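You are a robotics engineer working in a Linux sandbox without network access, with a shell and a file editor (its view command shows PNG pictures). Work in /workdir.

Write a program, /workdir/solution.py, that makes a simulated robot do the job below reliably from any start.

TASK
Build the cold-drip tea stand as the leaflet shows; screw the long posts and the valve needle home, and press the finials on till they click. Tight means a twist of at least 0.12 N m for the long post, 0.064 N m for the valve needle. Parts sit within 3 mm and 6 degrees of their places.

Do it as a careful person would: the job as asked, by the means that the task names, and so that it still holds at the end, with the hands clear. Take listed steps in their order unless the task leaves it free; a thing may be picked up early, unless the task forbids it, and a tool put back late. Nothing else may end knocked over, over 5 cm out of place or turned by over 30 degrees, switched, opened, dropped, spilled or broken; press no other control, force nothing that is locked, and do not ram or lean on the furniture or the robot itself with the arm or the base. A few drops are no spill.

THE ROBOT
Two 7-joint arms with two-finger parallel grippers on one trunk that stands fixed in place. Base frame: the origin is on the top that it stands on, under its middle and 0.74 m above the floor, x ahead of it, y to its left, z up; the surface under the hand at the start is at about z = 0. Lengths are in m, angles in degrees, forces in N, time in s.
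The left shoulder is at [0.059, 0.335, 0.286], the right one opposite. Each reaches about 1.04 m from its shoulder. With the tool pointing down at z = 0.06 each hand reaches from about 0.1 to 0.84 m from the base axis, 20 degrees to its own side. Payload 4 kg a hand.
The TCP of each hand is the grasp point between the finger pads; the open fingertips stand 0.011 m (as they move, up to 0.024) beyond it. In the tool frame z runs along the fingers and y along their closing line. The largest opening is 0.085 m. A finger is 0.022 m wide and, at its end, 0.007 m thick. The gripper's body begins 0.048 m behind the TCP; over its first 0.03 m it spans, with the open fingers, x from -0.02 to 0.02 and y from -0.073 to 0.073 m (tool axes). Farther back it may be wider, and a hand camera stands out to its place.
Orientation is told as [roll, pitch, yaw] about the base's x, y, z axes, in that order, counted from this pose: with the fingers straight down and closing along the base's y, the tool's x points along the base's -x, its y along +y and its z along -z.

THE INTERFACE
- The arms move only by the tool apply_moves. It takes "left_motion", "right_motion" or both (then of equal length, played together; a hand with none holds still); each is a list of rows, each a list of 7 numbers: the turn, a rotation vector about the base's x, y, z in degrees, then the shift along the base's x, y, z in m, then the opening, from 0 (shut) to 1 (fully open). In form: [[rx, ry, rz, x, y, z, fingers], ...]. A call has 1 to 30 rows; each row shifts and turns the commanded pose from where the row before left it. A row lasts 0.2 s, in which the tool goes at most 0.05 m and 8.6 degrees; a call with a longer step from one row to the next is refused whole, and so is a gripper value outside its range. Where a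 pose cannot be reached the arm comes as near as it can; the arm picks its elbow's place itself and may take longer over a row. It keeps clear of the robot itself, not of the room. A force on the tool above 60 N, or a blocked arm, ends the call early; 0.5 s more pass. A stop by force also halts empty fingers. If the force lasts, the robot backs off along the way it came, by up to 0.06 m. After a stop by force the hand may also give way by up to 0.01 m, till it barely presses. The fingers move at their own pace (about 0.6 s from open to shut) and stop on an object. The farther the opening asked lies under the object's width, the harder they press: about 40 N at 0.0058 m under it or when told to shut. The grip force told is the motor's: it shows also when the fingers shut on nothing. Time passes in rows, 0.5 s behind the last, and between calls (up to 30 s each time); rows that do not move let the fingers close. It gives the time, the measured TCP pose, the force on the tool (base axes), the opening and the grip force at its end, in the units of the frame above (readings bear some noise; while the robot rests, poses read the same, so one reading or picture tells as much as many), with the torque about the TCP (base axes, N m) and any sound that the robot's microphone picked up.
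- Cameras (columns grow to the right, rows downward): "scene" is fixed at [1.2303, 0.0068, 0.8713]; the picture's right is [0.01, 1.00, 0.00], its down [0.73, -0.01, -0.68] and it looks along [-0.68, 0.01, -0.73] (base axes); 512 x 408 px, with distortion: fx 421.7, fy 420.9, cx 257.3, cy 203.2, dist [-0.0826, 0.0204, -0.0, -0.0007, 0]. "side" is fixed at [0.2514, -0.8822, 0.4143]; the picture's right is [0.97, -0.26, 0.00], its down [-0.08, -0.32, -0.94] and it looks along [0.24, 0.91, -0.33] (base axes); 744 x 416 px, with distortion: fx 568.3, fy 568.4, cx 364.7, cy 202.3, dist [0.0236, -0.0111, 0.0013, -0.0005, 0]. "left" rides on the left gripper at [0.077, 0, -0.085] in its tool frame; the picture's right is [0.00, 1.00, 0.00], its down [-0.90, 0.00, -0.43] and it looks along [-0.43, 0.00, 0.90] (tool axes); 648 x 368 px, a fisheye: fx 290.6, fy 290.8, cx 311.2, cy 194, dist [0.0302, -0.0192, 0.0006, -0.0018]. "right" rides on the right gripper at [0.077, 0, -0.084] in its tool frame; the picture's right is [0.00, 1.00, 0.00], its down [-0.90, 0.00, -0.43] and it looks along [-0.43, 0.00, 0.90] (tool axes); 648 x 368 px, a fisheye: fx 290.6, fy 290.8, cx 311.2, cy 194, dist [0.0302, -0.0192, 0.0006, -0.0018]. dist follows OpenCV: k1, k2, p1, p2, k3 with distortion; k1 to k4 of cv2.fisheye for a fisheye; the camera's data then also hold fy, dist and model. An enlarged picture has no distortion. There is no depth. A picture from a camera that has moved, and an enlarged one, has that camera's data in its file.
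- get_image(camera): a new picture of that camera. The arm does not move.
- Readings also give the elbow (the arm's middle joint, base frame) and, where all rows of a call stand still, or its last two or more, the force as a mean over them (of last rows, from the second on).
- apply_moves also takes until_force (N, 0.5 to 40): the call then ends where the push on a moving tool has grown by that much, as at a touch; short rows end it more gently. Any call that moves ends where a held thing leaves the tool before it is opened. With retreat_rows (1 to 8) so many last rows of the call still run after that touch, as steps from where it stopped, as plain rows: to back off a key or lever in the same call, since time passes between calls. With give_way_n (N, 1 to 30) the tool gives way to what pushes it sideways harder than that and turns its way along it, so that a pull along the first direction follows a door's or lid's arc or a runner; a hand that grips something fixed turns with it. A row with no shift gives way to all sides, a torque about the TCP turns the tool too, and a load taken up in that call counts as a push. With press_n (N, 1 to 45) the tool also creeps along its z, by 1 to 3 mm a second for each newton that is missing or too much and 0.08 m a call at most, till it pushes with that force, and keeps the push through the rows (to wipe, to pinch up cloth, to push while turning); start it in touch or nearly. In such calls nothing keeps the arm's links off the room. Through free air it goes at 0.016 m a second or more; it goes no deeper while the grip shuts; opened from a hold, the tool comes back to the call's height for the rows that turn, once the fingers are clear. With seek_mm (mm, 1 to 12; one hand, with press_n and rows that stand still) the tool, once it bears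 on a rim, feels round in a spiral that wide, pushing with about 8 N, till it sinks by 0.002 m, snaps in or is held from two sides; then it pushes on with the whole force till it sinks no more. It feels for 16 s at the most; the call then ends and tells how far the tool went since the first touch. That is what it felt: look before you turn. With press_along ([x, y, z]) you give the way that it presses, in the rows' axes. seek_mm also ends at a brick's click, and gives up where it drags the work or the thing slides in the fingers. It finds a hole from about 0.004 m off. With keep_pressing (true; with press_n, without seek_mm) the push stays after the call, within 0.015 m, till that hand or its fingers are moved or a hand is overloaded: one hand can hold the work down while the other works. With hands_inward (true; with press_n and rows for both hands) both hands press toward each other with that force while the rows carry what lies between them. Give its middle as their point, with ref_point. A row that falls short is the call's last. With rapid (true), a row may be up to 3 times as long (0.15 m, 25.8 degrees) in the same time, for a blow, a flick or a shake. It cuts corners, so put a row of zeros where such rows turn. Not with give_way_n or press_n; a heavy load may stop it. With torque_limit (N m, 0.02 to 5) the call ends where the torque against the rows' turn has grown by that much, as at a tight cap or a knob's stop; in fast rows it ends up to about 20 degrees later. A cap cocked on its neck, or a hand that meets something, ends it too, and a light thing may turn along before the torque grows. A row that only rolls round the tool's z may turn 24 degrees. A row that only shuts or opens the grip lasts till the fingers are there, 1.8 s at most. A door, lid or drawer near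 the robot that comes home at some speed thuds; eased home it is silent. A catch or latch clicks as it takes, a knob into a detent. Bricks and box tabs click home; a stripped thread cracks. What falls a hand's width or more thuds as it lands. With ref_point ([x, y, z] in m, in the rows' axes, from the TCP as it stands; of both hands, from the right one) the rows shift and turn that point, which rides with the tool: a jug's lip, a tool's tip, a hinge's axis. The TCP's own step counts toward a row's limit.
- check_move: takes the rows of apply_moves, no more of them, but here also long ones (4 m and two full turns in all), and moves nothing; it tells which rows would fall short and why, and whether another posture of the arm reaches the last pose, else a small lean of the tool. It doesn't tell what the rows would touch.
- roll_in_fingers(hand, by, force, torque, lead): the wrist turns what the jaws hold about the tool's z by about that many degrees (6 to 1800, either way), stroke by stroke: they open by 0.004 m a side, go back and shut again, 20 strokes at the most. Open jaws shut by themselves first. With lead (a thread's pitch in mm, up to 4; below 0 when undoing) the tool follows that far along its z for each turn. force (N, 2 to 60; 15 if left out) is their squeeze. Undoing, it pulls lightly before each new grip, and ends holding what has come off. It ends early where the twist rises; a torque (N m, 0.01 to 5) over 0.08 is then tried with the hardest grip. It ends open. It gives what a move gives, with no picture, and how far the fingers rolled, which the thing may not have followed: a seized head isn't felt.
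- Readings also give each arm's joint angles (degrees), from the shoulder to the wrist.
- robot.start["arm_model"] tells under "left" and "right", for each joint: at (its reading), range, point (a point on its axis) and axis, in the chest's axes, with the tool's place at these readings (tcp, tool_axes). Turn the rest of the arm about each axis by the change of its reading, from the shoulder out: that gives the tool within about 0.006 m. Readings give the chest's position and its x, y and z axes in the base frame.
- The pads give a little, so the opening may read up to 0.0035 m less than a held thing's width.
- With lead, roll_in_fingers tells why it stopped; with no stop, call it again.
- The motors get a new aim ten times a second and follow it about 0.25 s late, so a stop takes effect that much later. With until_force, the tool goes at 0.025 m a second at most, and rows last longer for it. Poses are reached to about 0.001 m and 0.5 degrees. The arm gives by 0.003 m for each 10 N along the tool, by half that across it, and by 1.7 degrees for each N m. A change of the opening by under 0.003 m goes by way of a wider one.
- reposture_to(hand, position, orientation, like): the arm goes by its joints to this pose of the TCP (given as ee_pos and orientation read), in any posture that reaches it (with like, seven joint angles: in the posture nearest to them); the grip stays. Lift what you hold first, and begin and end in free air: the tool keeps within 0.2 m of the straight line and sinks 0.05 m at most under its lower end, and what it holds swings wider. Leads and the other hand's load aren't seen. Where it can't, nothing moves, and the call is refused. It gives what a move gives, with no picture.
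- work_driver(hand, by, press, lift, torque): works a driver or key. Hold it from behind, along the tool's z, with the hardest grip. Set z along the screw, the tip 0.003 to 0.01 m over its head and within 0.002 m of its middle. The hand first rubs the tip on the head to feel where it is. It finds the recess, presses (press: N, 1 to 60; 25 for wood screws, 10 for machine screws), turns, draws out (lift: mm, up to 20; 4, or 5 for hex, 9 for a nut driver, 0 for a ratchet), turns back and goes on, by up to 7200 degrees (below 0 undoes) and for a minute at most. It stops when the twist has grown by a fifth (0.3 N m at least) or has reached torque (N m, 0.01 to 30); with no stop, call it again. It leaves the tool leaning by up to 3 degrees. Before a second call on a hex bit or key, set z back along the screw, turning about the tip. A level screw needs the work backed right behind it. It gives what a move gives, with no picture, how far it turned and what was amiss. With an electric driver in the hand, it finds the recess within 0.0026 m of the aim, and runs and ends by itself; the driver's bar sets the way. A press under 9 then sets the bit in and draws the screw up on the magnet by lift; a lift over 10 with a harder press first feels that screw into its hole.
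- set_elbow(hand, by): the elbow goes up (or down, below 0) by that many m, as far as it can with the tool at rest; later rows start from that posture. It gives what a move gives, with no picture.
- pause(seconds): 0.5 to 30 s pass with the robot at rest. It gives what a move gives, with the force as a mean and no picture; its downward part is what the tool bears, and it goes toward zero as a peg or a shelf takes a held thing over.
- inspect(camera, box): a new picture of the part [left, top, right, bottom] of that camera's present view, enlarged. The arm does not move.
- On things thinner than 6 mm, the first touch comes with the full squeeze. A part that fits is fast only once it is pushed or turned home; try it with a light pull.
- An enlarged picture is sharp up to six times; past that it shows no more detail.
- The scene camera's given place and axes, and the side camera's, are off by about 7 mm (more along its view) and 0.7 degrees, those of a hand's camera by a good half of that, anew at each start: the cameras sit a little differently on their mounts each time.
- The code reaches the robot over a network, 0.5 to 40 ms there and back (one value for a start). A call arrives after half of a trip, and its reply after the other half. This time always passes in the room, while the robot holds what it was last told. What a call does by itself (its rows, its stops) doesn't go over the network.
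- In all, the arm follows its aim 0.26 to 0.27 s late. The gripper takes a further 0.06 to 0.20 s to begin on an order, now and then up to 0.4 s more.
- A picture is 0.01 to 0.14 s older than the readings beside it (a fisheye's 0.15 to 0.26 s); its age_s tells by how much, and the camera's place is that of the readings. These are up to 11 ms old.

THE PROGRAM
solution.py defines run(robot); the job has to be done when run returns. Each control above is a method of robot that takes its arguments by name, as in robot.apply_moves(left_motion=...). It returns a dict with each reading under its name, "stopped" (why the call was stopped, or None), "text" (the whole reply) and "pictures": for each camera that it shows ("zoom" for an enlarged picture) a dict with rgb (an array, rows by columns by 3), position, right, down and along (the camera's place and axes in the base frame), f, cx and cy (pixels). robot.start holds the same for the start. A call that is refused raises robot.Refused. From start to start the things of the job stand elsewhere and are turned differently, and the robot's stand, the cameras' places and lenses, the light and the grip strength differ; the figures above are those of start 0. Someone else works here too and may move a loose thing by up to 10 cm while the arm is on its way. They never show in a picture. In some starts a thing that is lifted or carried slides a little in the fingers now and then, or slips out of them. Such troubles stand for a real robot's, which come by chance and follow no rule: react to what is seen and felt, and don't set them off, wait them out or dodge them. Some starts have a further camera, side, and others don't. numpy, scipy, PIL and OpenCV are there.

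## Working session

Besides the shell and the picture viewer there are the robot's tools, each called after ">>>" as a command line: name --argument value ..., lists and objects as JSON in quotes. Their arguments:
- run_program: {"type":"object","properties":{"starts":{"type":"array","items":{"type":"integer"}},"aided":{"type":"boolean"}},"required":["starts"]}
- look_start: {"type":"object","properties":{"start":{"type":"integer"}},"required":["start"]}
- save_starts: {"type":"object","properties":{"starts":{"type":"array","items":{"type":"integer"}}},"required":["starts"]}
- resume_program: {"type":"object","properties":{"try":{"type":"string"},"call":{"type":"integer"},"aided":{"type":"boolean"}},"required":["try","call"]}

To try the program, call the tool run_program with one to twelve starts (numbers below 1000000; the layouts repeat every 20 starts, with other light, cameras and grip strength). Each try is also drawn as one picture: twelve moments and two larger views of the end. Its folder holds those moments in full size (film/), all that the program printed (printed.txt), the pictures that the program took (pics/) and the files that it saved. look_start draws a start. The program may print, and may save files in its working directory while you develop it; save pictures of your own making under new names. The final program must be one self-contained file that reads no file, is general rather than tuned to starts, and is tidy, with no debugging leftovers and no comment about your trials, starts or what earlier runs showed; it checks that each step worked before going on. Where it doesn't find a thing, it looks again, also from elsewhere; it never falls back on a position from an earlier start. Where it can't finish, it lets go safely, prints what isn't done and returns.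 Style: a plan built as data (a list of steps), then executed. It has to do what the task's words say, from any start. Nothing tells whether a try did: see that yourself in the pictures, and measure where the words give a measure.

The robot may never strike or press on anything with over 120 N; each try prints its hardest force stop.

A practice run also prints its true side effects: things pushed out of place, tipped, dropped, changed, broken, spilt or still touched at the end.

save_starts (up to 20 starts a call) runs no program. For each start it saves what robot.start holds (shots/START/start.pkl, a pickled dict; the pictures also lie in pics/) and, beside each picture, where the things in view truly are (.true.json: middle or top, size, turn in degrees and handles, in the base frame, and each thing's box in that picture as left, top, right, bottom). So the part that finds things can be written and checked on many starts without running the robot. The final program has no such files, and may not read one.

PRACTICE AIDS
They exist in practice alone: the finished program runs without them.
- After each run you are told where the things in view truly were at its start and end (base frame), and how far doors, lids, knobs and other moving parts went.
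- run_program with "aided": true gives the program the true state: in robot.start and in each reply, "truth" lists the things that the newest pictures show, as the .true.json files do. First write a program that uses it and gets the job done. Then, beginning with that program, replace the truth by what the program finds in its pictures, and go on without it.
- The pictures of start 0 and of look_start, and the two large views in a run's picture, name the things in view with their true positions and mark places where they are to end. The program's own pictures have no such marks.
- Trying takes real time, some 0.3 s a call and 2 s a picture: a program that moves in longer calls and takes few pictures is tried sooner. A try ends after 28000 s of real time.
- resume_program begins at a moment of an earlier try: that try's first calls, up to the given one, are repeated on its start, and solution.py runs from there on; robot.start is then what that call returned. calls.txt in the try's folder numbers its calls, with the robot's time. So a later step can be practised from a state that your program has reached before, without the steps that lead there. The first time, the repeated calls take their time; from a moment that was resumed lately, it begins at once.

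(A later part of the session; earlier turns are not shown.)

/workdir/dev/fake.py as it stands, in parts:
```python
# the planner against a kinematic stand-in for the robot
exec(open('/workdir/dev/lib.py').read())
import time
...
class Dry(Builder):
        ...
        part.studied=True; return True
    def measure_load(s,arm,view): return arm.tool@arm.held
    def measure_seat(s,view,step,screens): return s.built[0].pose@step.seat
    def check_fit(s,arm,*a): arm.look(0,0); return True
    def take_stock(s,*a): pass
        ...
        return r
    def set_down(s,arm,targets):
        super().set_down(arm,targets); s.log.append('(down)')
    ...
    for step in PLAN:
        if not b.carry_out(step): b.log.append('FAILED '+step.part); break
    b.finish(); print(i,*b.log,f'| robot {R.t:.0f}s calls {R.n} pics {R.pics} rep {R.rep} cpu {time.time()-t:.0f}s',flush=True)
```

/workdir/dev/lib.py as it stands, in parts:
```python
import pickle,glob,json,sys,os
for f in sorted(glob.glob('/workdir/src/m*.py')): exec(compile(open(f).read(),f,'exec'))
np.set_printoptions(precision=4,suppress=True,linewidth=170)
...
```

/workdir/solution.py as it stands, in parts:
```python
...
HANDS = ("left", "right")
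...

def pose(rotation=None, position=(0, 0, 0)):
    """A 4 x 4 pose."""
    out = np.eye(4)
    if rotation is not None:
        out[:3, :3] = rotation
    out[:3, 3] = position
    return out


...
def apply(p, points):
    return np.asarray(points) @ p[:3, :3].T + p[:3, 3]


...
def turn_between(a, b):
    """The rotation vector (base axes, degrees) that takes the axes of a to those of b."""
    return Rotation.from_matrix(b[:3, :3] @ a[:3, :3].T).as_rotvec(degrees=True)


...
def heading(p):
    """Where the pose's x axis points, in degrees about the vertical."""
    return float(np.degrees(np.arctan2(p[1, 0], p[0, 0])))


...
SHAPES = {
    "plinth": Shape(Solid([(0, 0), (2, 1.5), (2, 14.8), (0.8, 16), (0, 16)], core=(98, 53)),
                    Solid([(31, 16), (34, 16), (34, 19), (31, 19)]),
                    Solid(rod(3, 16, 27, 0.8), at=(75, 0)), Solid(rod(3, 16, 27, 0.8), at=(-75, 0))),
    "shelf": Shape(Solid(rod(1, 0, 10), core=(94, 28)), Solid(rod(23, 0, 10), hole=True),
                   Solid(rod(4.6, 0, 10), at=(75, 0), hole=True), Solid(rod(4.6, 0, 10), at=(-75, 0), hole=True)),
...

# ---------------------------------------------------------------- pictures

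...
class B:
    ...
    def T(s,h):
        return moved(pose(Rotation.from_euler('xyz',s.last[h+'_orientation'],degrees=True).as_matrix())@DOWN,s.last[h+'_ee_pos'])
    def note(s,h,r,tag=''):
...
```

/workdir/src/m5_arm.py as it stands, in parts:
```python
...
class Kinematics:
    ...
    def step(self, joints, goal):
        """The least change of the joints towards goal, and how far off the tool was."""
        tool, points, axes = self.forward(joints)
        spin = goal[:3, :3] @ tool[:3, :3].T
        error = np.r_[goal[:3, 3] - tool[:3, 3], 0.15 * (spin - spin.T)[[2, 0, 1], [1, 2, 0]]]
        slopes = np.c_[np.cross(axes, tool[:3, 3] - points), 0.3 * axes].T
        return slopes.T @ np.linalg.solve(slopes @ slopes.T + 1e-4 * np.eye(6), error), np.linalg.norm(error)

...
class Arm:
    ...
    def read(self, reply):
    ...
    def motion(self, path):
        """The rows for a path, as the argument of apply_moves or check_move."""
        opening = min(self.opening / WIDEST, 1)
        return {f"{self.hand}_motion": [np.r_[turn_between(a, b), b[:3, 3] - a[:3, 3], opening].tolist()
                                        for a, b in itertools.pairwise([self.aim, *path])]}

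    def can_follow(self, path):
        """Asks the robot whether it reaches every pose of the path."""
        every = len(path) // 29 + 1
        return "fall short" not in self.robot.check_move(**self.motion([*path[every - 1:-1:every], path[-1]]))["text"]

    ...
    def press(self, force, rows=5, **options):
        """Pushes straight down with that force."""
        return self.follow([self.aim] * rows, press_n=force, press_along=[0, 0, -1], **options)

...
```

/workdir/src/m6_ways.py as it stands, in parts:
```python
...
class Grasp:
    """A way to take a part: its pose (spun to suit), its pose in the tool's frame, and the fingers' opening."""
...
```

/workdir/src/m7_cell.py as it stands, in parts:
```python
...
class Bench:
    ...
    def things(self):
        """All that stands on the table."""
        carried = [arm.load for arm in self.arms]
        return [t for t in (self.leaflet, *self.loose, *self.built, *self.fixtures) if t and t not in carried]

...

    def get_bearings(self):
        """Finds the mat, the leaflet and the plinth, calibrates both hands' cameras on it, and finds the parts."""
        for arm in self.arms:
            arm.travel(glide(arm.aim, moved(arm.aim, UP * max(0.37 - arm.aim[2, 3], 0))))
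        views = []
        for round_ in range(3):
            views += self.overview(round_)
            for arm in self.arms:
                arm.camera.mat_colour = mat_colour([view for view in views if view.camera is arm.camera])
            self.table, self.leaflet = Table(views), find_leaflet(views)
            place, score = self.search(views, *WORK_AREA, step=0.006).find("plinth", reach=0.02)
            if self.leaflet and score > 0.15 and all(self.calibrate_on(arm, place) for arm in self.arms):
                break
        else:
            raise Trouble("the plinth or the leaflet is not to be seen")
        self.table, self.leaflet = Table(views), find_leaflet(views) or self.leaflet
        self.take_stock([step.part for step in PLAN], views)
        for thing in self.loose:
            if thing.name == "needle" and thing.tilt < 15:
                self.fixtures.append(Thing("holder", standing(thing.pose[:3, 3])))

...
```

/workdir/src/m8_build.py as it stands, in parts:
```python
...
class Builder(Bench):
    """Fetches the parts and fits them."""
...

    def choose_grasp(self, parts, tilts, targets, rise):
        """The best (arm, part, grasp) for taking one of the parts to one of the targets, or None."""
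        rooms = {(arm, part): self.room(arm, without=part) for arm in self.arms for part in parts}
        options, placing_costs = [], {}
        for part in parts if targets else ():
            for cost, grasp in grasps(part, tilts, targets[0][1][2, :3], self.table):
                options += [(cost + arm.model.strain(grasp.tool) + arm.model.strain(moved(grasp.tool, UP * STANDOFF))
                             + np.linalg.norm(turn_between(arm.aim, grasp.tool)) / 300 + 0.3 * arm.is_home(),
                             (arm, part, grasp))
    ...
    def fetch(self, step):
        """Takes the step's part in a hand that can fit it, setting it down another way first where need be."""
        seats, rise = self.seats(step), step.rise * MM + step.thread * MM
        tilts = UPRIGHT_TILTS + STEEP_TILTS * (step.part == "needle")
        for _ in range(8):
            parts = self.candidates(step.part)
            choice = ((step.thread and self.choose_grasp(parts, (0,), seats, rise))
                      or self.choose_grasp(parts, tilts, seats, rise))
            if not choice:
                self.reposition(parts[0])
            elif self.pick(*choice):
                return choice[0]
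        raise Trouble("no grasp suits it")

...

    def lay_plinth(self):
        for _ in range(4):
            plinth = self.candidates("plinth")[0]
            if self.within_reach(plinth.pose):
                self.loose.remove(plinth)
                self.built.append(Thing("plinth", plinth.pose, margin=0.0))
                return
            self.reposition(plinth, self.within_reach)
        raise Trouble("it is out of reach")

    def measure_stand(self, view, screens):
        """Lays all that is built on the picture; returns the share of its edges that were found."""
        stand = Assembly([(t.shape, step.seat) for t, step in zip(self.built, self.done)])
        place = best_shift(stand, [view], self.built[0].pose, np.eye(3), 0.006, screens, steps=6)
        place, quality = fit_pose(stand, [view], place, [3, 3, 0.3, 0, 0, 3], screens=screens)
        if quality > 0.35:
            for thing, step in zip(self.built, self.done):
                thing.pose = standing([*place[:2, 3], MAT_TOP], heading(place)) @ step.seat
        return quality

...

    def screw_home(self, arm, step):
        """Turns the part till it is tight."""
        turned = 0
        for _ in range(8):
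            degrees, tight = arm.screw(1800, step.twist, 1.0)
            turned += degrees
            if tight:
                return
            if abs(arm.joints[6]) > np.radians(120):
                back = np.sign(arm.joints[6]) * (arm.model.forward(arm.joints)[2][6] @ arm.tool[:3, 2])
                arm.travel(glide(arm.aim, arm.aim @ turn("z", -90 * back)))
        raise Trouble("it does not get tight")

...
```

```bash
cd /workdir && df -h . /tmp | cat; du -sh runs shots; ls runs | tr '\n' ' '; ls runs/012_start10 runs/012_start10/pics | head -30; python3 -c "
import json
d=json.load(open('shots/0/pics/000_scene.true.json'));print(d.keys());print(d['things'][:2])"; head -20 runs/012_start10/calls.txt; python3 --version
```

```text
Filesystem      Size  Used Avail Use% Mounted on
/dev/vda        252G  2.5G   79G   4% /
/dev/vda        252G  2.5G   79G   4% /
853M	runs
85M	shots
002_start0 003_start0 004_start0 005_start0 006_start0 007_start0 008_start1 008_start2 008_start3 009_start0 010_start0 010_start20 010_start40 010_start60 011_start0 011_start1 011_start2 011_start3 011_start4 011_start5 011_start6 011_start7 011_start8 011_start9 012_start10 012_start11 012_start12 012_start13 012_start14 012_start15 012_start16 012_start17 012_start18 012_start19 runs/012_start10:
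calls.txt
film
film.png
log.txt
pics
printed.txt
solution.py
survey.pkl

runs/012_start10/pics:
000_left.json
000_left.png
000_right.json
000_right.png
000_scene.json
000_scene.png
000_side.json
000_side.png
002_zoom.json
002_zoom.png
003_zoom.json
003_zoom.png
005_zoom.json
005_zoom.png
006_zoom.json
006_zoom.png
009_zoom.json
009_zoom.png
010_zoom.json
dict_keys(['time_s', 'things'])
[{'name': 'stand plinth', 'centre': [0.484, 0.053, 0.024], 'size': [0.2, 0.11, 0.027], 'yaw': 45.0, 'tilt': 0, 'foot_top_z': [0.01, 0.037], 'box': [230, 193, 312, 257]}, {'name': 'cork coaster', 'centre': [0.803, 0.095, 0.016], 'size': [0.058, 0.058, 0.012], 'yaw': 104.0, 'tilt': 0, 'foot_top_z': [0.01, 0.022], 'box': [280, 322, 308, 349]}]
1 1.6 s apply_moves
2 1.6 s inspect
3 1.6 s inspect
4 3.3 s apply_moves
5 3.3 s inspect
6 3.3 s inspect
7 5.2 s apply_moves
8 5.2 s inspect
9 5.2 s inspect
10 5.2 s get_image
11 7.7 s apply_moves
12 10.1 s apply_moves
13 10.8 s apply_moves
14 10.8 s inspect
15 12.2 s apply_moves
16 12.9 s apply_moves
17 12.9 s inspect
18 14.5 s apply_moves
19 15.2 s apply_moves
20 15.2 s inspect
Python 3.13.15
```

```bash
cd /workdir && cat > build.sh <<'EOF'
#!/bin/bash
# build.sh            -> final solution.py
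# build.sh dev [k=v]  -> with the logging harness (RESUME=path STOP=n)
cd /workdir
python3 - "$@" <<'P'
import glob,sys
parts=[open(f).read().strip('\n') for f in sorted(glob.glob('src/m*.py'))]
text='\n\n\n'.join(parts)+'\n'
if len(sys.argv)>1:
    cfg=dict(a.split('=',1) for a in sys.argv[2:])
    text+='\n\nCFG = '+repr(cfg)+'\n'+open('dev/harness.py').read()
    if 'EXTRA' in cfg: text+='\n'+open(cfg['EXTRA']).read()
open('solution.py','w').write(text)
compile(text,'solution.py','exec'); print(text.count('\n'),'lines')
P
EOF
chmod +x build.sh
cat > dev/harness.py <<'EOF'
import pickle, time, traceback, resource, builtins
np.set_printoptions(precision=4, suppress=True, linewidth=200)
LOG = open("log.txt", "w", buffering=1)
STATE = dict(clock=0.0, truth=[], n=0, depth=0)
def log(*a):
    print(f"[{STATE['n']:4d} {STATE['clock']:6.1f}]" + "  " * STATE["depth"], *a, file=LOG)
def say(*a):
    builtins.print(f"[{STATE['n']}]", *a); log("SAY", *a)
def P(p):
    if p is None: return "None"
    return f"({p[0,3]*1000:.1f},{p[1,3]*1000:.1f},{p[2,3]*1000:.1f} z=({p[0,2]:.3f},{p[1,2]:.3f},{p[2,2]:.3f}) h{heading(p):.1f})"
def brief(x):
    if isinstance(x, Arm): return x.hand
    if isinstance(x, Thing): return f"{x.name}{P(x.pose)}s{x.score:.2f}"
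    if isinstance(x, Step): return f"{x.part}@{x.x},{x.z}"
    if isinstance(x, Grasp): return f"Grasp(t{x.tilt} o{x.opening*1000:.0f} held{P(x.held)})"
    if isinstance(x, View): return f"view{getattr(x,'n','?')}"
    if isinstance(x, np.ndarray): return P(x) if x.shape == (4, 4) else str(x.round(4)) if x.size < 8 else "array"
    if isinstance(x, (list, tuple)): return "[" + ",".join(brief(y) for y in x) + "]" if len(x) < 5 else f"list{len(x)}"
    if isinstance(x, float): return f"{x:.3f}"
    if callable(x) or isinstance(x, (Shape, Camera, Room)): return "."
    return str(x)[:60]
class Logged:
    def __init__(s, robot):
        s._r = robot; s.start = robot.start; s.Refused = robot.Refused
    def __getattr__(s, name):
        f = getattr(s._r, name)
        def call(**kw):
            try: r = f(**kw)
            except Exception as e:
                STATE["n"] = s._r._n; log("!!", name, repr(e)[:300]); raise
            STATE["n"] = s._r._n; STATE["clock"] = r.get("clock", STATE["clock"])
            if r.get("truth"): STATE["truth"] = r["truth"]
            if name == "check_move":
                if "fall short" in r["text"]: log("check_move:", r["text"][:300].replace("\n", " | "))
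                return r
            if name == "inspect": return r
            hands = [kw["hand"]] if "hand" in kw else [h for h in HANDS if h + "_motion" in kw]
            opts = {k: (round(v, 3) if isinstance(v, float) else v) for k, v in kw.items() if "motion" not in k and k not in ("hand", "position", "orientation", "like", "press_along")}
            for h in hands:
                rows = np.array(kw.get(h + "_motion", [[0] * 7]))
                log(f"{name[:5]} {h[0].upper()} n{len(rows)} d{(rows[:,3:6].sum(0)*1000).round(1)}", opts or "", "->", (np.array(r[h + "_ee_pos"]) * 1000).round(1), np.array(r[h + "_orientation"]).round(1),
                    f"w{r[h+'_grip_width']*1000:.1f} g{r[h+'_gripper_force']:.0f} F{np.array(r[h+'_force']).round(1)} Tz{r[h+'_torque'][2]:.2f}", "STOP " + r["stopped"] if r["stopped"] else "")
            known = ("clock", "left_", "right_", "chest", "stopped", "pictures", "truth", "text")
            extra = {k: v for k, v in r.items() if not k.startswith(known)}
            lines = [l for l in r["text"].split("\n") if l.strip() and not l.startswith(known)]
            if extra or lines: log("    extra", extra, lines)
            return r
        return call
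def traced(cls, name, after=None, enter=False):
    f = getattr(cls, name) if isinstance(cls, type) else cls[name]
    def g(*a, **kw):
        args = " ".join(brief(x) for x in (a[1:] if isinstance(cls, type) else a))
        if enter: log(">", name, args)
        t = time.process_time(); STATE["depth"] += 1
        try: r = f(*a, **kw)
        except Trouble as e:
            STATE["depth"] -= 1; log("<", name, "TROUBLE", e); raise
        STATE["depth"] -= 1
        log("<", name, "" if enter else args, "=", brief(r), f"cpu{time.process_time()-t:.1f}")
        if after: after(r, *a)
        return r
    setattr(cls, name, g) if isinstance(cls, type) else cls.__setitem__(name, g)
VIEWS = open("views.pkl", "wb")
_look = Arm.look
def look(s, point, radius):
    v = _look(s, point, radius); v.n = STATE["n"]
    pickle.dump(dict(n=v.n, hand=s.hand, tool=s.tool, width=s.width, mount=s.camera.mount, mat=s.camera.mat_colour, given=v.given, f=v.focal, c=v.centre,
                     load=s.load and s.load.name, held=s.held, truth=STATE["truth"], things=[(t.name, t.pose) for t in BUILDER[0].things() if t.name in SHAPES],
                     built=len(BUILDER[0].built)), VIEWS); VIEWS.flush()
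    log("look", s.hand, (np.array(point) * 1000).round(), f"r{radius*1000:.0f} dist{np.linalg.norm(v.eye-point)*1000:.0f} f{v.focal:.0f}")
    return v
Arm.look = look
def near_truth(point, reach=0.03):
    T = STATE["truth"]; T = T["things"] if isinstance(T, dict) else T
    for t in T:
        d = np.array(t["centre"]) - point
        if np.linalg.norm(d) < reach: log("      truth", t["name"], (d * 1000).round(1), "yaw", t.get("yaw"), "tilt", t.get("tilt"), "z", t.get("foot_top_z"))
def stock(r, b, *a):
    for t in b.loose: log("   ", brief(t), f"tilt{t.tilt:.0f}")
BUILDER = []
for _n in ("get_bearings", "study", "fetch", "pick", "insert", "screw_home", "reposition", "set_down", "carry_out", "park", "finish", "lay_plinth"):
    if hasattr(Builder, _n): traced(Builder, _n, enter=True)
traced(Builder, "take_stock", stock, enter=True)
traced(Builder, "confirm", lambda r, b, arm, part: near_truth(part.middle))
traced(Builder, "measure_load", lambda r, b, arm, *a: (log("      held", P(arm.held)), near_truth(apply(arm.tool @ arm.held, arm.load.shape.middle))))
traced(Builder, "check_fit", lambda r, b, arm, step, part: near_truth(apply(b.built[0].pose @ step.seat, part.shape.middle), 0.012))
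for _n in ("choose_grasp", "measure_stand", "measure_seat", "calibrate_on", "carry"):
    traced(Builder, _n)
traced(globals(), "calibrate")
_fit_pose = fit_pose
def fit_pose(shape, views, start, *a, **kw):
    r = _fit_pose(shape, views, start, *a, **kw)
    if sys._getframe(1).f_code.co_name != "refine":
        log("fit", sys._getframe(1).f_code.co_name, f"q{r[1]:.2f} d", ((r[0] - start)[:3, 3] * 1000).round(1), "rot", turn_between(start, r[0]).round(1))
    return r
import sys
class Saver(pickle.Pickler):
    def persistent_id(s, o):
        if isinstance(o, Logged): return ("robot",)
        if isinstance(o, type) and globals().get(o.__name__) is o and o.__module__ == Builder.__module__: return ("class", o.__name__)
        if isinstance(o, Shape):
            for k, v in SHAPES.items():
                if v is o: return ("shape", k)
class Loader(pickle.Unpickler):
    def persistent_load(s, i):
        return s.robot if i[0] == "robot" else globals()[i[1]] if i[0] == "class" else SHAPES[i[1]]
_carry_out = Builder.carry_out
def carry_out(s, step):
    k = PLAN.index(step)
    if k < len(s.done): return True
    if k >= int(CFG.get("STOP", 99)): return False
    ok = _carry_out(s, step)
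    if ok:
        replies = [a.reply for a in s.arms]
        for a in s.arms: a.reply = None
        with open(f"ck{k+1:02d}_{STATE['n']}.pkl", "wb") as f: Saver(f).dump(s.__dict__)
        for a, r in zip(s.arms, replies): a.reply = r
    return ok
Builder.carry_out = carry_out
_init = Builder.__init__
def init(s, robot):
    BUILDER.append(s)
    if "RESUME" in CFG:
        L = Loader(open("/workdir/" + CFG["RESUME"], "rb")); L.robot = robot; s.__dict__.update(L.load()); s.done = PLAN[:len(s.done)]
        if "after_resume" in globals(): after_resume(s, robot)
    else: _init(s, robot)
Builder.__init__ = init
_run = run
def run(robot):
    global print
    print = lambda *a, **kw: builtins.print(*a, **kw) if "file" in kw else say(*a)
    t = time.process_time()
    try: _run(Logged(robot))
    except Exception:
        log(traceback.format_exc()); builtins.print(traceback.format_exc()[-900:])
    builtins.print(f"clock {STATE['clock']:.0f} calls {STATE['n']} cpu {time.process_time()-t:.0f} mem {resource.getrusage(0).ru_maxrss//1024}")
EOF
./build.sh dev
```

```text
2000 lines
```

>>> run_program --starts '[0]' --aided true

```text
start 0: the program ran to its end; ended at 900 s after 388 calls; force stops 0; side effects: drip shelf1 is still touched; picture: runs/013_start0/film.png
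truly, at the start (base frame, m): stand plinth middle [0.484, 0.053, 0.024], turned 45.0 degrees; cork coaster middle [0.803, 0.095, 0.016], turned 104.0 degrees; white beaker middle [0.549, -0.103, 0.042], turned 164.0 degrees; stand shelf middle [0.371, -0.18, 0.025], turned 45.0 degrees; short post middle [0.173, -0.102, 0.054], turned 109.0 degrees; stand shelf middle [0.433, -0.243, 0.025], turned 45.0 degrees; short post middle [0.419, 0.131, 0.054], turned 158.0 degrees; green dripper middle [0.555, 0.209, 0.035], turned 45.0 degrees; leaf strainer middle [0.795, 0.308, 0.023], turned 106.0 degrees; red spreader middle [0.673, 0.055, 0.022], turned -132.0 degrees; water tank middle [0.658, 0.209, 0.048], turned -144.0 degrees; tank lid middle [0.724, 0.386, 0.008], turned 56.0 degrees; long post middle [0.202, -0.131, 0.07], turned 45.0 degrees; brass finial middle [0.132, -0.158, 0.01], turned 173.0 degrees; long post middle [0.251, -0.081, 0.07], turned 45.0 degrees; brass finial middle [0.256, -0.181, 0.02], turned -144.0 degrees
truly, at the end (base frame, m): stand plinth middle [0.484, 0.052, 0.024], turned 45.0 degrees; cork coaster middle [0.483, 0.052, 0.032], turned 168.0 degrees; white beaker middle [0.483, 0.052, 0.07], turned 118.0 degrees; stand shelf middle [0.486, 0.05, 0.239], turned 48.0 degrees; short post middle [0.537, 0.105, 0.18], turned 107.0 degrees; stand shelf middle [0.484, 0.051, 0.131], turned 45.0 degrees; short post middle [0.43, -0.001, 0.18], turned 149.0 degrees; green dripper middle [0.483, 0.05, 0.137], turned 51.0 degrees; leaf strainer middle [0.483, 0.048, 0.149], turned 95.0 degrees; red spreader middle [0.484, 0.048, 0.177], turned -134.0 degrees; water tank middle [0.658, 0.209, 0.048], turned -144.0 degrees; tank lid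 middle [0.724, 0.386, 0.008], turned 56.0 degrees; long post middle [0.43, -0.001, 0.086], turned 46.0 degrees; brass finial middle [0.132, -0.158, 0.01], turned 173.0 degrees; long post middle [0.537, 0.105, 0.086], turned 5.0 degrees; brass finial middle [0.256, -0.181, 0.02], turned -144.0 degrees
[243] spreader: the fingers did not close on it
[284] spreader: it does not sit right
[353] shelf: it does not go in
[362] shelf: it does not go in
[371] shelf: it does not go in
[380] shelf: it does not go in
[389] shelf: it does not go in
[389] Not done: shelf, finial, finial, tank, needle, lid
[389] there is no way to its place
clock 900 calls 389 cpu 70 mem 583
```

View /workdir/runs/013_start0/film.png

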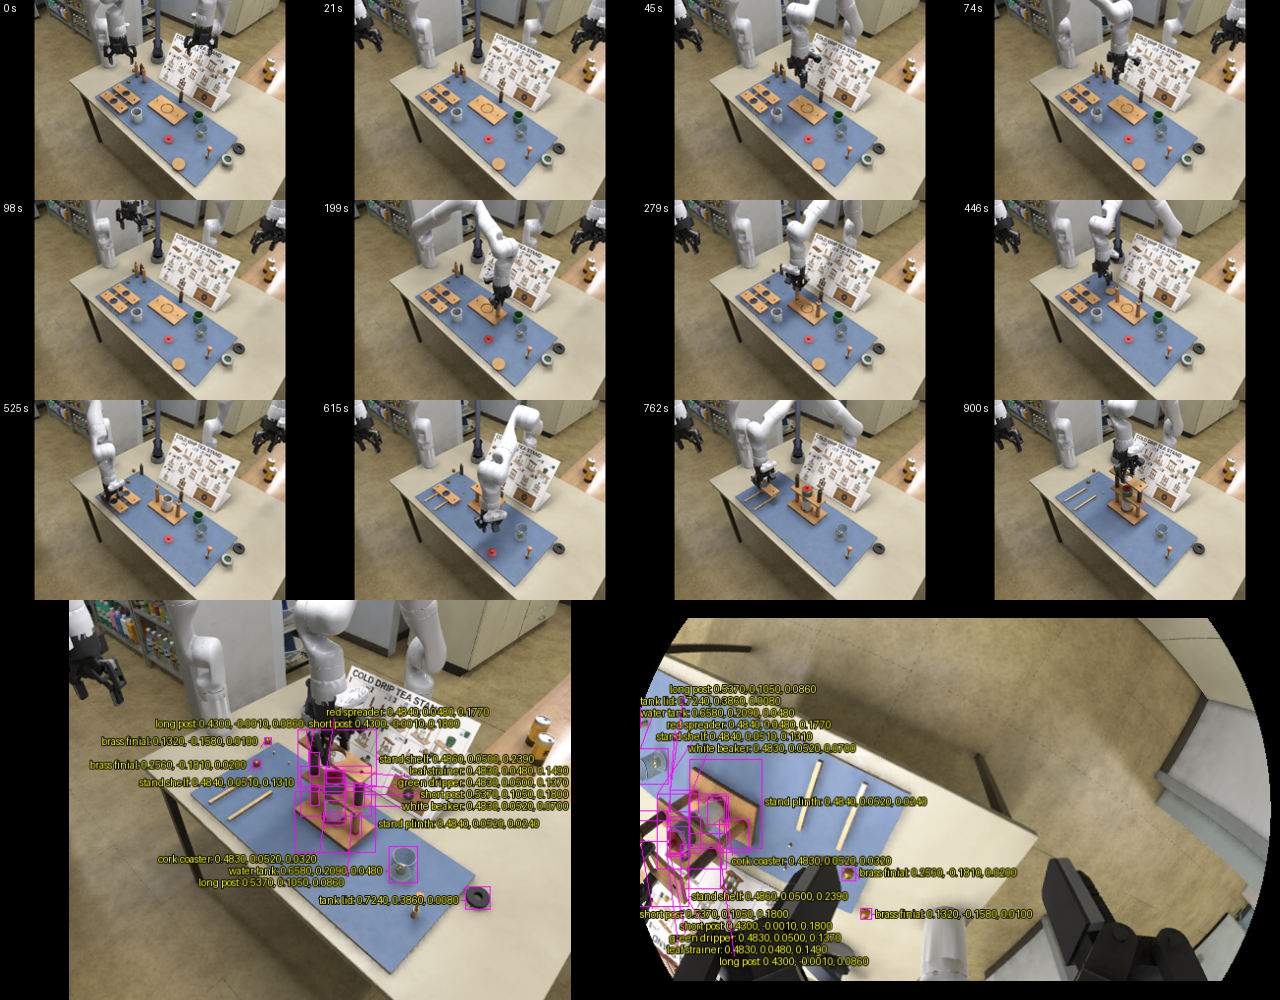

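```bash
cd /workdir; ls runs/013_start0; wc runs/013_start0/log.txt; sed -n 1,175p runs/013_start0/log.txt | cut -c1-230
```

```text
calls.txt
ck01_70.pkl
ck02_90.pkl
ck03_112.pkl
ck04_155.pkl
ck05_183.pkl
ck06_200.pkl
ck07_219.pkl
ck08_236.pkl
ck09_301.pkl
ck10_319.pkl
ck11_338.pkl
film
film.png
log.txt
pics
printed.txt
solution.py
views.pkl
  1088  20177 125312 runs/013_start0/log.txt
[   0    0.0] > carry_out plinth@0,0
[   0    0.0]   > get_bearings 
[   2    1.0]     apply L n2 d[ 0.  0. 38.]  -> [416.8 191.4 369.9] [ 0.  -0.1  0. ] w85.0 g0 F[0.2 0.5 0.3] Tz-0.02 
[   2    1.0]         extra {"left joints allow a turn about the tool's z of": [70.0, -330.0]} ["left joints allow a turn about the tool's z of: [70.0, -330.0]"]
[   3    2.3]     apply R n4 d[ 0.   0.  80.4]  -> [ 427.8 -166.4  370.6] [ 0.  -0.1  0. ] w85.3 g0 F[-0.1 -0.1  0.4] Tz0.02 
[   3    2.3]         extra {"right joints allow a turn about the tool's z of": [330.0, -30.0]} ["right joints allow a turn about the tool's z of: [330.0, -30.0]"]
[   3    2.3]     > park right
[   5    8.2]       apply R n26 d[  42.9 -287.5   21.6]  -> [ 471.  -454.3  392.4] [ -0.1  -0.1 163.1] w85.3 g0 F[-0.1  0.7 -0.1] Tz-0.03 
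[   5    8.2]           extra {"right joints allow a turn about the tool's z of": [190.0, -180.0]} ["right joints allow a turn about the tool's z of: [190.0, -180.0]"]
[   5    8.2]     < park  = None cpu0.0
[   7   14.0]     apply L n26 d[-257.8  -12.   -10. ]  -> [159.6 180.6 360.5] [   0.    -0.1 -179.9] w85.0 g0 F[ 0.  -0.2  0.1] Tz-0.01 
[   7   14.0]         extra {"left joints allow a turn about the tool's z of": [310.0, -190.0]} ["left joints allow a turn about the tool's z of: [310.0, -190.0]"]
[   8   14.0]     look left [200. 180.   0.] r1000 dist447 f324
[   8   14.0]     > park right
[   8   14.0]     < park  = None cpu0.0
[  10   16.4]     apply L n8 d[260.   0.   0.]  -> [419.7 179.6 360.4] [  0.   -0.1 180. ] w85.0 g0 F[ 0.  -0.3 -0.3] Tz0.00 
[  10   16.4]         extra {"left joints allow a turn about the tool's z of": [200.0, -160.0]} ["left joints allow a turn about the tool's z of: [200.0, -160.0]"]
[  11   16.4]     look left [460. 180.   0.] r1000 dist447 f324
[  11   16.4]     > park right
[  11   16.4]     < park  = None cpu0.0
[  13   18.2]     apply L n6 d[170.6  21.  -22.3]  -> [590.6 201.2 338.8] [   3.5   14.7 -179.8] w85.0 g0 F[ 0.1  0.2 -0.6] Tz-0.01 
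[  13   18.2]         extra {"left joints allow a turn about the tool's z of": [230.0, -200.0]} ["left joints allow a turn about the tool's z of: [230.0, -200.0]"]
[  14   18.2]     look left [720. 180.   0.] r1000 dist448 f324
[  14   18.2]     > park left
[  16   20.8]       apply L n9 d[-118.9  253.4   54. ]  -> [470.3 455.3 393. ] [   0.1    0.  -163.1] w85.0 g0 F[-0.1  0.3  0.2] Tz-0.01 
[  16   20.8]           extra {"left joints allow a turn about the tool's z of": [180.0, -190.0]} ["left joints allow a turn about the tool's z of: [180.0, -190.0]"]
[  16   20.8]     < park  = None cpu0.0
[  18   25.0]     apply R n18 d[-311.7  274.3  -31.6]  -> [ 159.1 -180.5  360.6] [   0.     0.1 -179.9] w85.3 g0 F[ 0.3  0.3 -0.3] Tz0.00 
[  18   25.0]         extra {"right joints allow a turn about the tool's z of": [190.0, -310.0]} ["right joints allow a turn about the tool's z of: [190.0, -310.0]"]
[  19   25.0]     look right [ 200. -180.    0.] r1000 dist447 f324
[  19   25.0]     > park left
[  19   25.0]     < park  = None cpu0.0
[  21   27.3]     apply R n8 d[260.   0.   0.]  -> [ 419.3 -181.1  360.2] [   0.    -0.1 -180. ] w85.3 g0 F[-0.3  1.   0.5] Tz-0.01 
[  21   27.3]         extra {"right joints allow a turn about the tool's z of": [150.0, -250.0]} ["right joints allow a turn about the tool's z of: [150.0, -250.0]"]
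[  22   27.3]     look right [ 460. -180.    0.] r1000 dist446 f324
[  22   27.3]     > park left
[  22   27.3]     < park  = None cpu0.0
[  24   29.1]     apply R n6 d[170.6 -21.  -22.3]  -> [ 588.9 -201.5  337.7] [ -3.6  14.7 179.6] w85.3 g0 F[-0.2  0.  -0.5] Tz0.00 
[  24   29.1]         extra {"right joints allow a turn about the tool's z of": [200.0, -230.0]} ["right joints allow a turn about the tool's z of: [200.0, -230.0]"]
[  25   29.1]     look right [ 720. -180.    0.] r1000 dist447 f324
[  25   29.1]       > park right
[  27   35.2]         apply R n9 d[-118.9 -253.3   54. ]  -> [ 470.2 -455.   391.7] [ -0.2   0.  163. ] w85.3 g0 F[0.5 0.4 0.3] Tz0.00 
[  27   35.2]             extra {"right joints allow a turn about the tool's z of": [190.0, -180.0]} ["right joints allow a turn about the tool's z of: [190.0, -180.0]"]
[  27   35.2]       < park  = None cpu0.0
[  29   38.4]       apply L n13 d[  -3.6 -366.9  -68.2]  -> [466.9  86.9 324.1] [  0.1   0.  107.1] w85.0 g0 F[ 0.7  0.  -0.6] Tz0.01 
[  29   38.4]           extra {"left joints allow a turn about the tool's z of": [180.0, -230.0]} ["left joints allow a turn about the tool's z of: [180.0, -230.0]"]
[  30   38.4]       look left [480.  49.   9.] r140 dist403 f794
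[  30   38.4]       > park right
[  30   38.4]       < park  = None cpu0.0
[  32   41.6]       apply L n13 d[ -26.6  -49.9 -110. ]  -> [440.1  37.7 213.6] [  -0.1   -0.2 -163. ] w85.0 g0 F[ 0.9  0.5 -0.6] Tz0.01 
[  32   41.6]           extra {"left joints allow a turn about the tool's z of": [280.0, -170.0]} ["left joints allow a turn about the tool's z of: [280.0, -170.0]"]
[  33   41.6]       look left [480.  49.   9.] r140 dist292 f573
[  33   41.6]       > park right
[  33   41.6]       < park  = None cpu0.0
[  35   44.9]       apply L n13 d[ 49.9 -26.6  20. ]  -> [491.1  10.9 234.3] [  0.2  -0.1 -73. ] w85.0 g0 F[ 0.8 -0.2  0.1] Tz0.01 
[  35   44.9]           extra {"left joints allow a turn about the tool's z of": [350.0, -70.0]} ["left joints allow a turn about the tool's z of: [350.0, -70.0]"]
[  36   44.9]       look left [480.  49.   9.] r140 dist313 f615
[  36   44.9]       < calibrate . [view30,view33,view36] (479.8,54.3,8.5 z=(0.000,-0.000,1.000) h44.9) = [(484.2,52.4,8.5 z=(0.000,-0.000,1.000) h44.7),0.958] cpu0.1
[  36   44.9]     < calibrate_on left (479.8,49.3,8.5 z=(0.000,-0.000,1.000) h44.9) = True cpu0.3
[  36   44.9]       > park left
[  38   48.3]         apply L n13 d[-19.8 443.4 158.2]  -> [472.8 455.  392.6] [   0.     0.2 -163.2] w85.0 g0 F[ 0.2  0.1 -1.1] Tz-0.01 
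[  38   48.3]             extra {"left joints allow a turn about the tool's z of": [220.0, -180.0]} ["left joints allow a turn about the tool's z of: [220.0, -180.0]"]
[  39   50.0]         repos L n1 d[0 0 0]  -> [471.8 454.2 391.3] [   0.     0.2 -163.2] w85.0 g0 F[ 0.6 -0.5 -0.4] Tz0.01 
[  39   50.0]       < park  = None cpu0.0
[  41   53.8]       apply R n15 d[ 19.8 541.8 -68.1]  -> [490.8  86.9 323. ] [ 0.1  0.1 72.9] w85.3 g0 F[-0.1  0.6  0.4] Tz0.01 
[  41   53.8]           extra {"right joints allow a turn about the tool's z of": [30.0, -340.0]} ["right joints allow a turn about the tool's z of: [30.0, -340.0]"]
[  42   53.8]       look right [480.  49.   9.] r140 dist401 f792
[  42   53.8]       > park left
[  42   53.8]       < park  = None cpu0.0
[  44   57.0]       apply R n13 d[ -49.9  -26.6 -110. ]  -> [439.1  60.6 213.6] [  0.    0.1 163.1] w85.3 g0 F[-1.1 -0.2  0.3] Tz-0.01 
[  44   57.0]           extra {"right joints allow a turn about the tool's z of": [150.0, -270.0]} ["right joints allow a turn about the tool's z of: [150.0, -270.0]"]
[  45   57.0]       look right [480.  49.   9.] r140 dist292 f573
[  45   57.0]       > park left
[  45   57.0]       < park  = None cpu0.0
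[  47   60.3]       apply R n13 d[ 26.6 -49.9  20. ]  -> [465.9   9.5 234.1] [   0.     0.1 -106.9] w85.3 g0 F[ 0.3 -0.6 -1. ] Tz0.02 
[  47   60.3]           extra {"right joints allow a turn about the tool's z of": [250.0, -180.0]} ["right joints allow a turn about the tool's z of: [250.0, -180.0]"]
[  48   60.3]       look right [480.  49.   9.] r140 dist313 f614
[  48   60.3]       < calibrate . [view42,view45,view48] (484.8,49.3,8.5 z=(0.000,-0.000,1.000) h44.9) = [(483.6,53.3,8.5 z=(0.000,-0.000,1.000) h44.4),0.979] cpu0.1
[  48   60.3]     < calibrate_on right (479.8,49.3,8.5 z=(0.000,-0.000,1.000) h44.9) = True cpu0.3
[  48   60.3]     > take_stock list17 list6
[  48   60.3]       > park right
[  50   77.2]         apply R n14 d[   3.6 -465.3  158.1]  -> [ 470.2 -455.1  392.8] [  0.1   0.2 163.1] w85.3 g0 F[ 0.1 -0.2 -0.1] Tz-0.01 
[  50   77.2]             extra {"right joints allow a turn about the tool's z of": [190.0, -180.0]} ["right joints allow a turn about the tool's z of: [190.0, -180.0]"]
[  50   77.2]       < park  = None cpu0.0
[  52   82.6]       apply L n24 d[-234.1 -320.8  -31.7]  -> [236.7 134.  359.2] [ 0.2 -0.2 19.7] w85.0 g0 F[ 0.  -0.4 -0.5] Tz0.00 
[  52   82.6]           extra {"left joints allow a turn about the tool's z of": [60.0, -360.0]} ["left joints allow a turn about the tool's z of: [60.0, -360.0]"]
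[  53   82.6]       look left [200. 120.   0.] r1000 dist446 f324
[  53   82.6]       > park right
[  53   82.6]       < park  = None cpu0.0
[  55   84.8]       apply L n8 d[260.  -0.   0.]  -> [496.4 133.8 358.7] [ 0.1 -0.1 19.7] w85.0 g0 F[0.7 0.  0.3] Tz-0.02 
[  55   84.8]           extra {"left joints allow a turn about the tool's z of": [80.0, -350.0]} ["left joints allow a turn about the tool's z of: [80.0, -350.0]"]
[  56   84.8]       look left [460. 120.   0.] r1000 dist446 f324
[  56   84.8]       > park right
[  56   84.8]       < park  = None cpu0.0
[  58   86.6]       apply L n6 d[170.4  29.2  -4.1]  -> [667.9 164.5 355.3] [ -9.5 -11.6  20.7] w85.0 g0 F[ 0.   0.4 -0.1] Tz0.02 
[  58   86.6]           extra {"left joints allow a turn about the tool's z of": [40.0, -340.0]} ["left joints allow a turn about the tool's z of: [40.0, -340.0]"]
[  59   86.6]       look left [720. 120.   0.] r1000 dist447 f324
[  59   86.6]       > park left
[  61   92.3]         apply L n25 d[-196.3  291.6   35.8]  -> [471.2 453.2 391.6] [  -0.2    0.1 -163. ] w85.0 g0 F[-0.2 -0.6  0.8] Tz0.00 
[  61   92.3]             extra {"left joints allow a turn about the tool's z of": [180.0, -190.0]} ["left joints allow a turn about the tool's z of: [180.0, -190.0]"]
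[  61   92.3]       < park  = None cpu0.0
[  63   97.7]       apply R n24 d[-234.1  320.6  -31.6]  -> [ 235.  -135.5  359.3] [ -0.1  -0.1 -19.9] w85.3 g0 F[ 0.1  0.  -1. ] Tz-0.01 
[  63   97.7]           extra {"right joints allow a turn about the tool's z of": [360.0, -60.0]} ["right joints allow a turn about the tool's z of: [360.0, -60.0]"]
[  64   97.7]       look right [ 200. -120.    0.] r1000 dist439 f324
[  64   97.7]       > park left
[  64   97.7]       < park  = None cpu0.0
[  66   99.9]       apply R n8 d[260.   0.   0.]  -> [ 494.5 -134.9  358.9] [ -0.1  -0.1 -20. ] w85.3 g0 F[-0.1  0.1  0.2] Tz-0.02 
[  66   99.9]           extra {"right joints allow a turn about the tool's z of": [350.0, -50.0]} ["right joints allow a turn about the tool's z of: [350.0, -50.0]"]
[  67   99.9]       look right [ 460. -120.    0.] r1000 dist438 f324
[  67   99.9]       > park left
[  67   99.9]       < park  = None cpu0.0
[  69  101.8]       apply R n6 d[170.4 -29.2  -4.1]  -> [ 665.8 -165.9  355.6] [  9.2 -11.8 -20.8] w85.3 g0 F[-0.1  0.  -0.3] Tz0.01 
[  69  101.8]           extra {"right joints allow a turn about the tool's z of": [340.0, -40.0]} ["right joints allow a turn about the tool's z of: [340.0, -40.0]"]
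[  70  101.8]       look right [ 720. -120.    0.] r1000 dist440 f324
[  70  101.8]     < take_stock  = None cpu24.0
[  70  101.8]         plinth(484.2,52.6,8.5 z=(0.000,0.000,1.000) h44.5)s0.61 tilt0
[  70  101.8]         shelf(431.9,-242.6,20.0 z=(-0.000,-0.000,1.000) h44.5)s0.58 tilt0
[  70  101.8]         shelf(369.9,-181.2,20.0 z=(-0.000,0.000,1.000) h44.4)s0.57 tilt0
[  70  101.8]         dripper(556.5,208.0,10.0 z=(0.000,-0.000,1.000) h0.0)s0.70 tilt0
[  70  101.8]         spreader(674.1,53.9,10.0 z=(0.000,-0.000,1.000) h-0.0)s0.81 tilt0
[  70  101.8]         needle(770.5,223.8,10.0 z=(-0.000,-0.003,1.000) h0.1)s0.55 tilt0
[  70  101.8]         coaster(805.8,92.6,10.0 z=(-0.000,-0.000,1.000) h0.2)s0.68 tilt0
[  70  101.8]         long post(200.3,-131.0,10.0 z=(0.000,-0.000,1.000) h0.2)s0.73 tilt0
[  70  101.8]         long post(250.7,-82.2,10.0 z=(0.000,-0.000,1.000) h-0.2)s0.71 tilt0
[  70  101.8]         beaker(548.8,-102.5,74.0 z=(-0.000,0.000,-1.000) h-0.4)s0.50 tilt180
[  70  101.8]         lid(724.9,386.7,0.0 z=(-0.000,-0.000,1.000) h0.0)s0.60 tilt0
[  70  101.8]         short post(171.4,-101.9,10.0 z=(0.000,-0.000,1.000) h0.2)s0.62 tilt0
[  70  101.8]         short post(419.1,129.6,10.0 z=(0.000,0.000,1.000) h-0.4)s0.54 tilt0
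[  70  101.8]         strainer(795.8,307.5,0.0 z=(-0.000,0.000,1.000) h-0.2)s0.62 tilt0
[  70  101.8]         tank(658.7,208.3,10.0 z=(-0.000,-0.000,1.000) h0.2)s0.54 tilt0
[  70  101.8]         finial(254.5,-181.2,10.0 z=(-0.000,-0.000,1.000) h-0.1)s0.51 tilt0
[  70  101.8]         finial(130.2,-158.8,-0.0 z=(0.000,-0.000,1.000) h-0.1)s0.50 tilt0
[  70  101.8]   < get_bearings  = None cpu30.9
[  70  101.8]   > lay_plinth 
[  70  101.8]   < lay_plinth  = None cpu0.0
[  70  101.8] < carry_out  = True cpu30.9
[  70  101.8] > carry_out long post@75,16
[  70  101.8]   > fetch long post@75,16
[  70  101.8]     < choose_grasp [long post(200.3,-131.0,10.0 z=(0.000,-0.000,1.000) h0.2)s0.73,long post(250.7,-82.2,10.0 z=(0.000,-0.000,1.000) h-0.2)s0.71] [0] list24 0.029 = [right,long post(250.7,-82.2,10.0 z=(0.000,-0.000,1.
[  70  101.8]     > pick right long post(250.7,-82.2,10.0 z=(0.000,-0.000,1.000) h-0.2)s0.71 Grasp(t0 o40 held(0.0,0.0,91.2 z=(0.000,0.000,-1.000) h180.0))
[  70  101.8]       > park left
[  70  101.8]       < park  = None cpu0.0
[  72  118.6]       apply R n15 d[-417.3   80.7 -189.7]  -> [247.5 -83.6 165.5] [-0.1 -0.2 -0.2] w40.4 g0 F[-0.7  0.1  0.3] Tz0.01 
[  72  118.6]           extra {"right joints allow a turn about the tool's z of": [360.0, -130.0]} ["right joints allow a turn about the tool's z of: [360.0, -130.0]"]
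[  73  118.6]         look right [251. -82.  70.] r81 dist190 f749
[  73  118.6]         fit confirm q1.00 d [ 0.5  0.4 -0. ] rot [ 0. -0.  0.]
[  73  118.6]       < confirm right long post(250.7,-82.2,10.0 z=(0.000,-0.000,1.000) h-0.2)s0.71 = True cpu0.1
[  73  118.6]             truth long post [0.8 1.8 0. ] yaw 45.0 tilt 0 z [0.01, 0.13]
[  74  121.9]       apply R n13 d[  2.7   0.8 -64.3] {'until_force': 4.0} -> [250.2 -83.6 100.7] [-0.1  0.4 -0.2] w40.4 g0 F[-0.9  0.1 -0.1] Tz-0.02 
[  74  121.9]           extra {"right joints allow a turn about the tool's z of": [360.0, -120.0]} ["right joints allow a turn about the tool's z of: [360.0, -120.0]"]
[  75  123.2]       apply R n2 d[0. 0. 0.]  -> [250.2 -83.1 100.9] [ 0.2  0.4 -0.2] w22.2 g40 F[0.5 1.8 0.3] Tz-0.02 
[  75  123.2]           extra {"right joints allow a turn about the tool's z of": [360.0, -120.0]} ["right joints allow a turn about the tool's z of: [360.0, -120.0]"]
[  76  125.6]       apply R n9 d[ 0.  0. 65.]  -> [249.9 -82.8 166.6] [ 0.   0.1 -0.1] w22.2 g40 F[ 0.2  0.  -1.2] Tz0.01 
[  76  125.6]           extra {"right joints allow a turn about the tool's z of": [360.0, -130.0]} ["right joints allow a turn about the tool's z of: [360.0, -130.0]"]
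[  76  125.6]     < pick  = True cpu0.1
[  76  125.6]   < fetch  = right cpu0.4
[  76  125.6]   > insert right long post@75,16
[  78  129.7]       apply R n17 d[315.4 159.3 -21.8]  -> [564.4  76.2 144.3] [  0.2   0.8 -45.4] w22.2 g40 F[ 0.   0.1 -0.7] Tz0.01 
[  78  129.7]           extra {"right joints allow a turn about the tool's z of": [290.0, -90.0]} ["right joints allow a turn about the tool's z of: [290.0, -90.0]"]
[  78  129.7]     < carry right list24 0.025 = (537.6,105.0,119.4 z=(-0.002,0.007,-1.000) h134.5) cpu0.1
[  79  129.7]     look right [538. 105. 101.] r110 dist127 f326
[  79  129.7]       fit measure_load q0.84 d [-0.7 -1.   0.2] rot [-0.1  0.  -0. ]
[  79  129.7]     < measure_load right view79 = (563.4,75.8,53.6 z=(0.005,-0.004,1.000) h-45.4) cpu0.0
[  79  129.7]           held (-0.8,-1.4,90.7 z=(0.008,0.005,-1.000) h180.0)
[  79  129.7]           truth long post [1.3 0.4 0.4] yaw 0.0 tilt 1 z [0.053, 0.174]
[  79  129.7]         fit measure_stand q0.93 d [-0.3 -0.5 -0.2] rot [ 0.  -0.  -0.3]
[  79  129.7]       < measure_stand view79 [[.,(563.4,75.8,53.6 z=(0.005,-0.004,1.000) h-45.4)]] = 0.926 cpu0.0
[  79  129.7]     < measure_seat view79 long post@75,16 [[.,(563.4,75.8,53.6 z=(0.005,-0.004,1.000) h-45.4)]] = (535.6,105.4,26.0 z=(0.000,0.000,1.000) h44.3) cpu0.0
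[  80  132.1]     apply R n9 d[-29.5  29.6   1.3] {'until_force': 4.0} -> [535.8 105.7 145.1] [  0.2   0.8 -45.4] w22.2 g40 F[-0.7 -0.2  0.2] Tz0.03 
[  80  132.1]         extra {"right joints allow a turn about the tool's z of": [290.0, -100.0]} ["right joints allow a turn about the tool's z of: [290.0, -100.0]"]
[  81  133.3]     apply R n3 d[  0.3   0.4 -12.4] {'until_force': 4.0} -> [535.9 105.9 133.3] [  0.7   0.4 -45.4] w22.2 g40 F[ 0.5  0.2 -1.1] Tz-0.01 
[  81  133.3]         extra {"right joints allow a turn about the tool's z of": [290.0, -100.0]} ["right joints allow a turn about the tool's z of: [290.0, -100.0]"]
[  82  135.8]     apply R n9 d[  0.   0. -16.] {'until_force': 4.0} -> [536.5 106.5 121. ] [  0.5   0.4 -45.4] w22.2 g39 F[ 1.7  1.2 -0.3] Tz-0.02 STOP stopped in row 9 (right hand): the force on the tool changed by as much as was
[  82  135.8]         extra {"right joints allow a turn about the tool's z of": [290.0, -100.0]} ["right joints allow a turn about the tool's z of: [290.0, -100.0]"]
[  82  135.8]   < insert  = (535.6,105.4,30.0 z=(-0.000,0.000,1.000) h-45.4) cpu0.1
```

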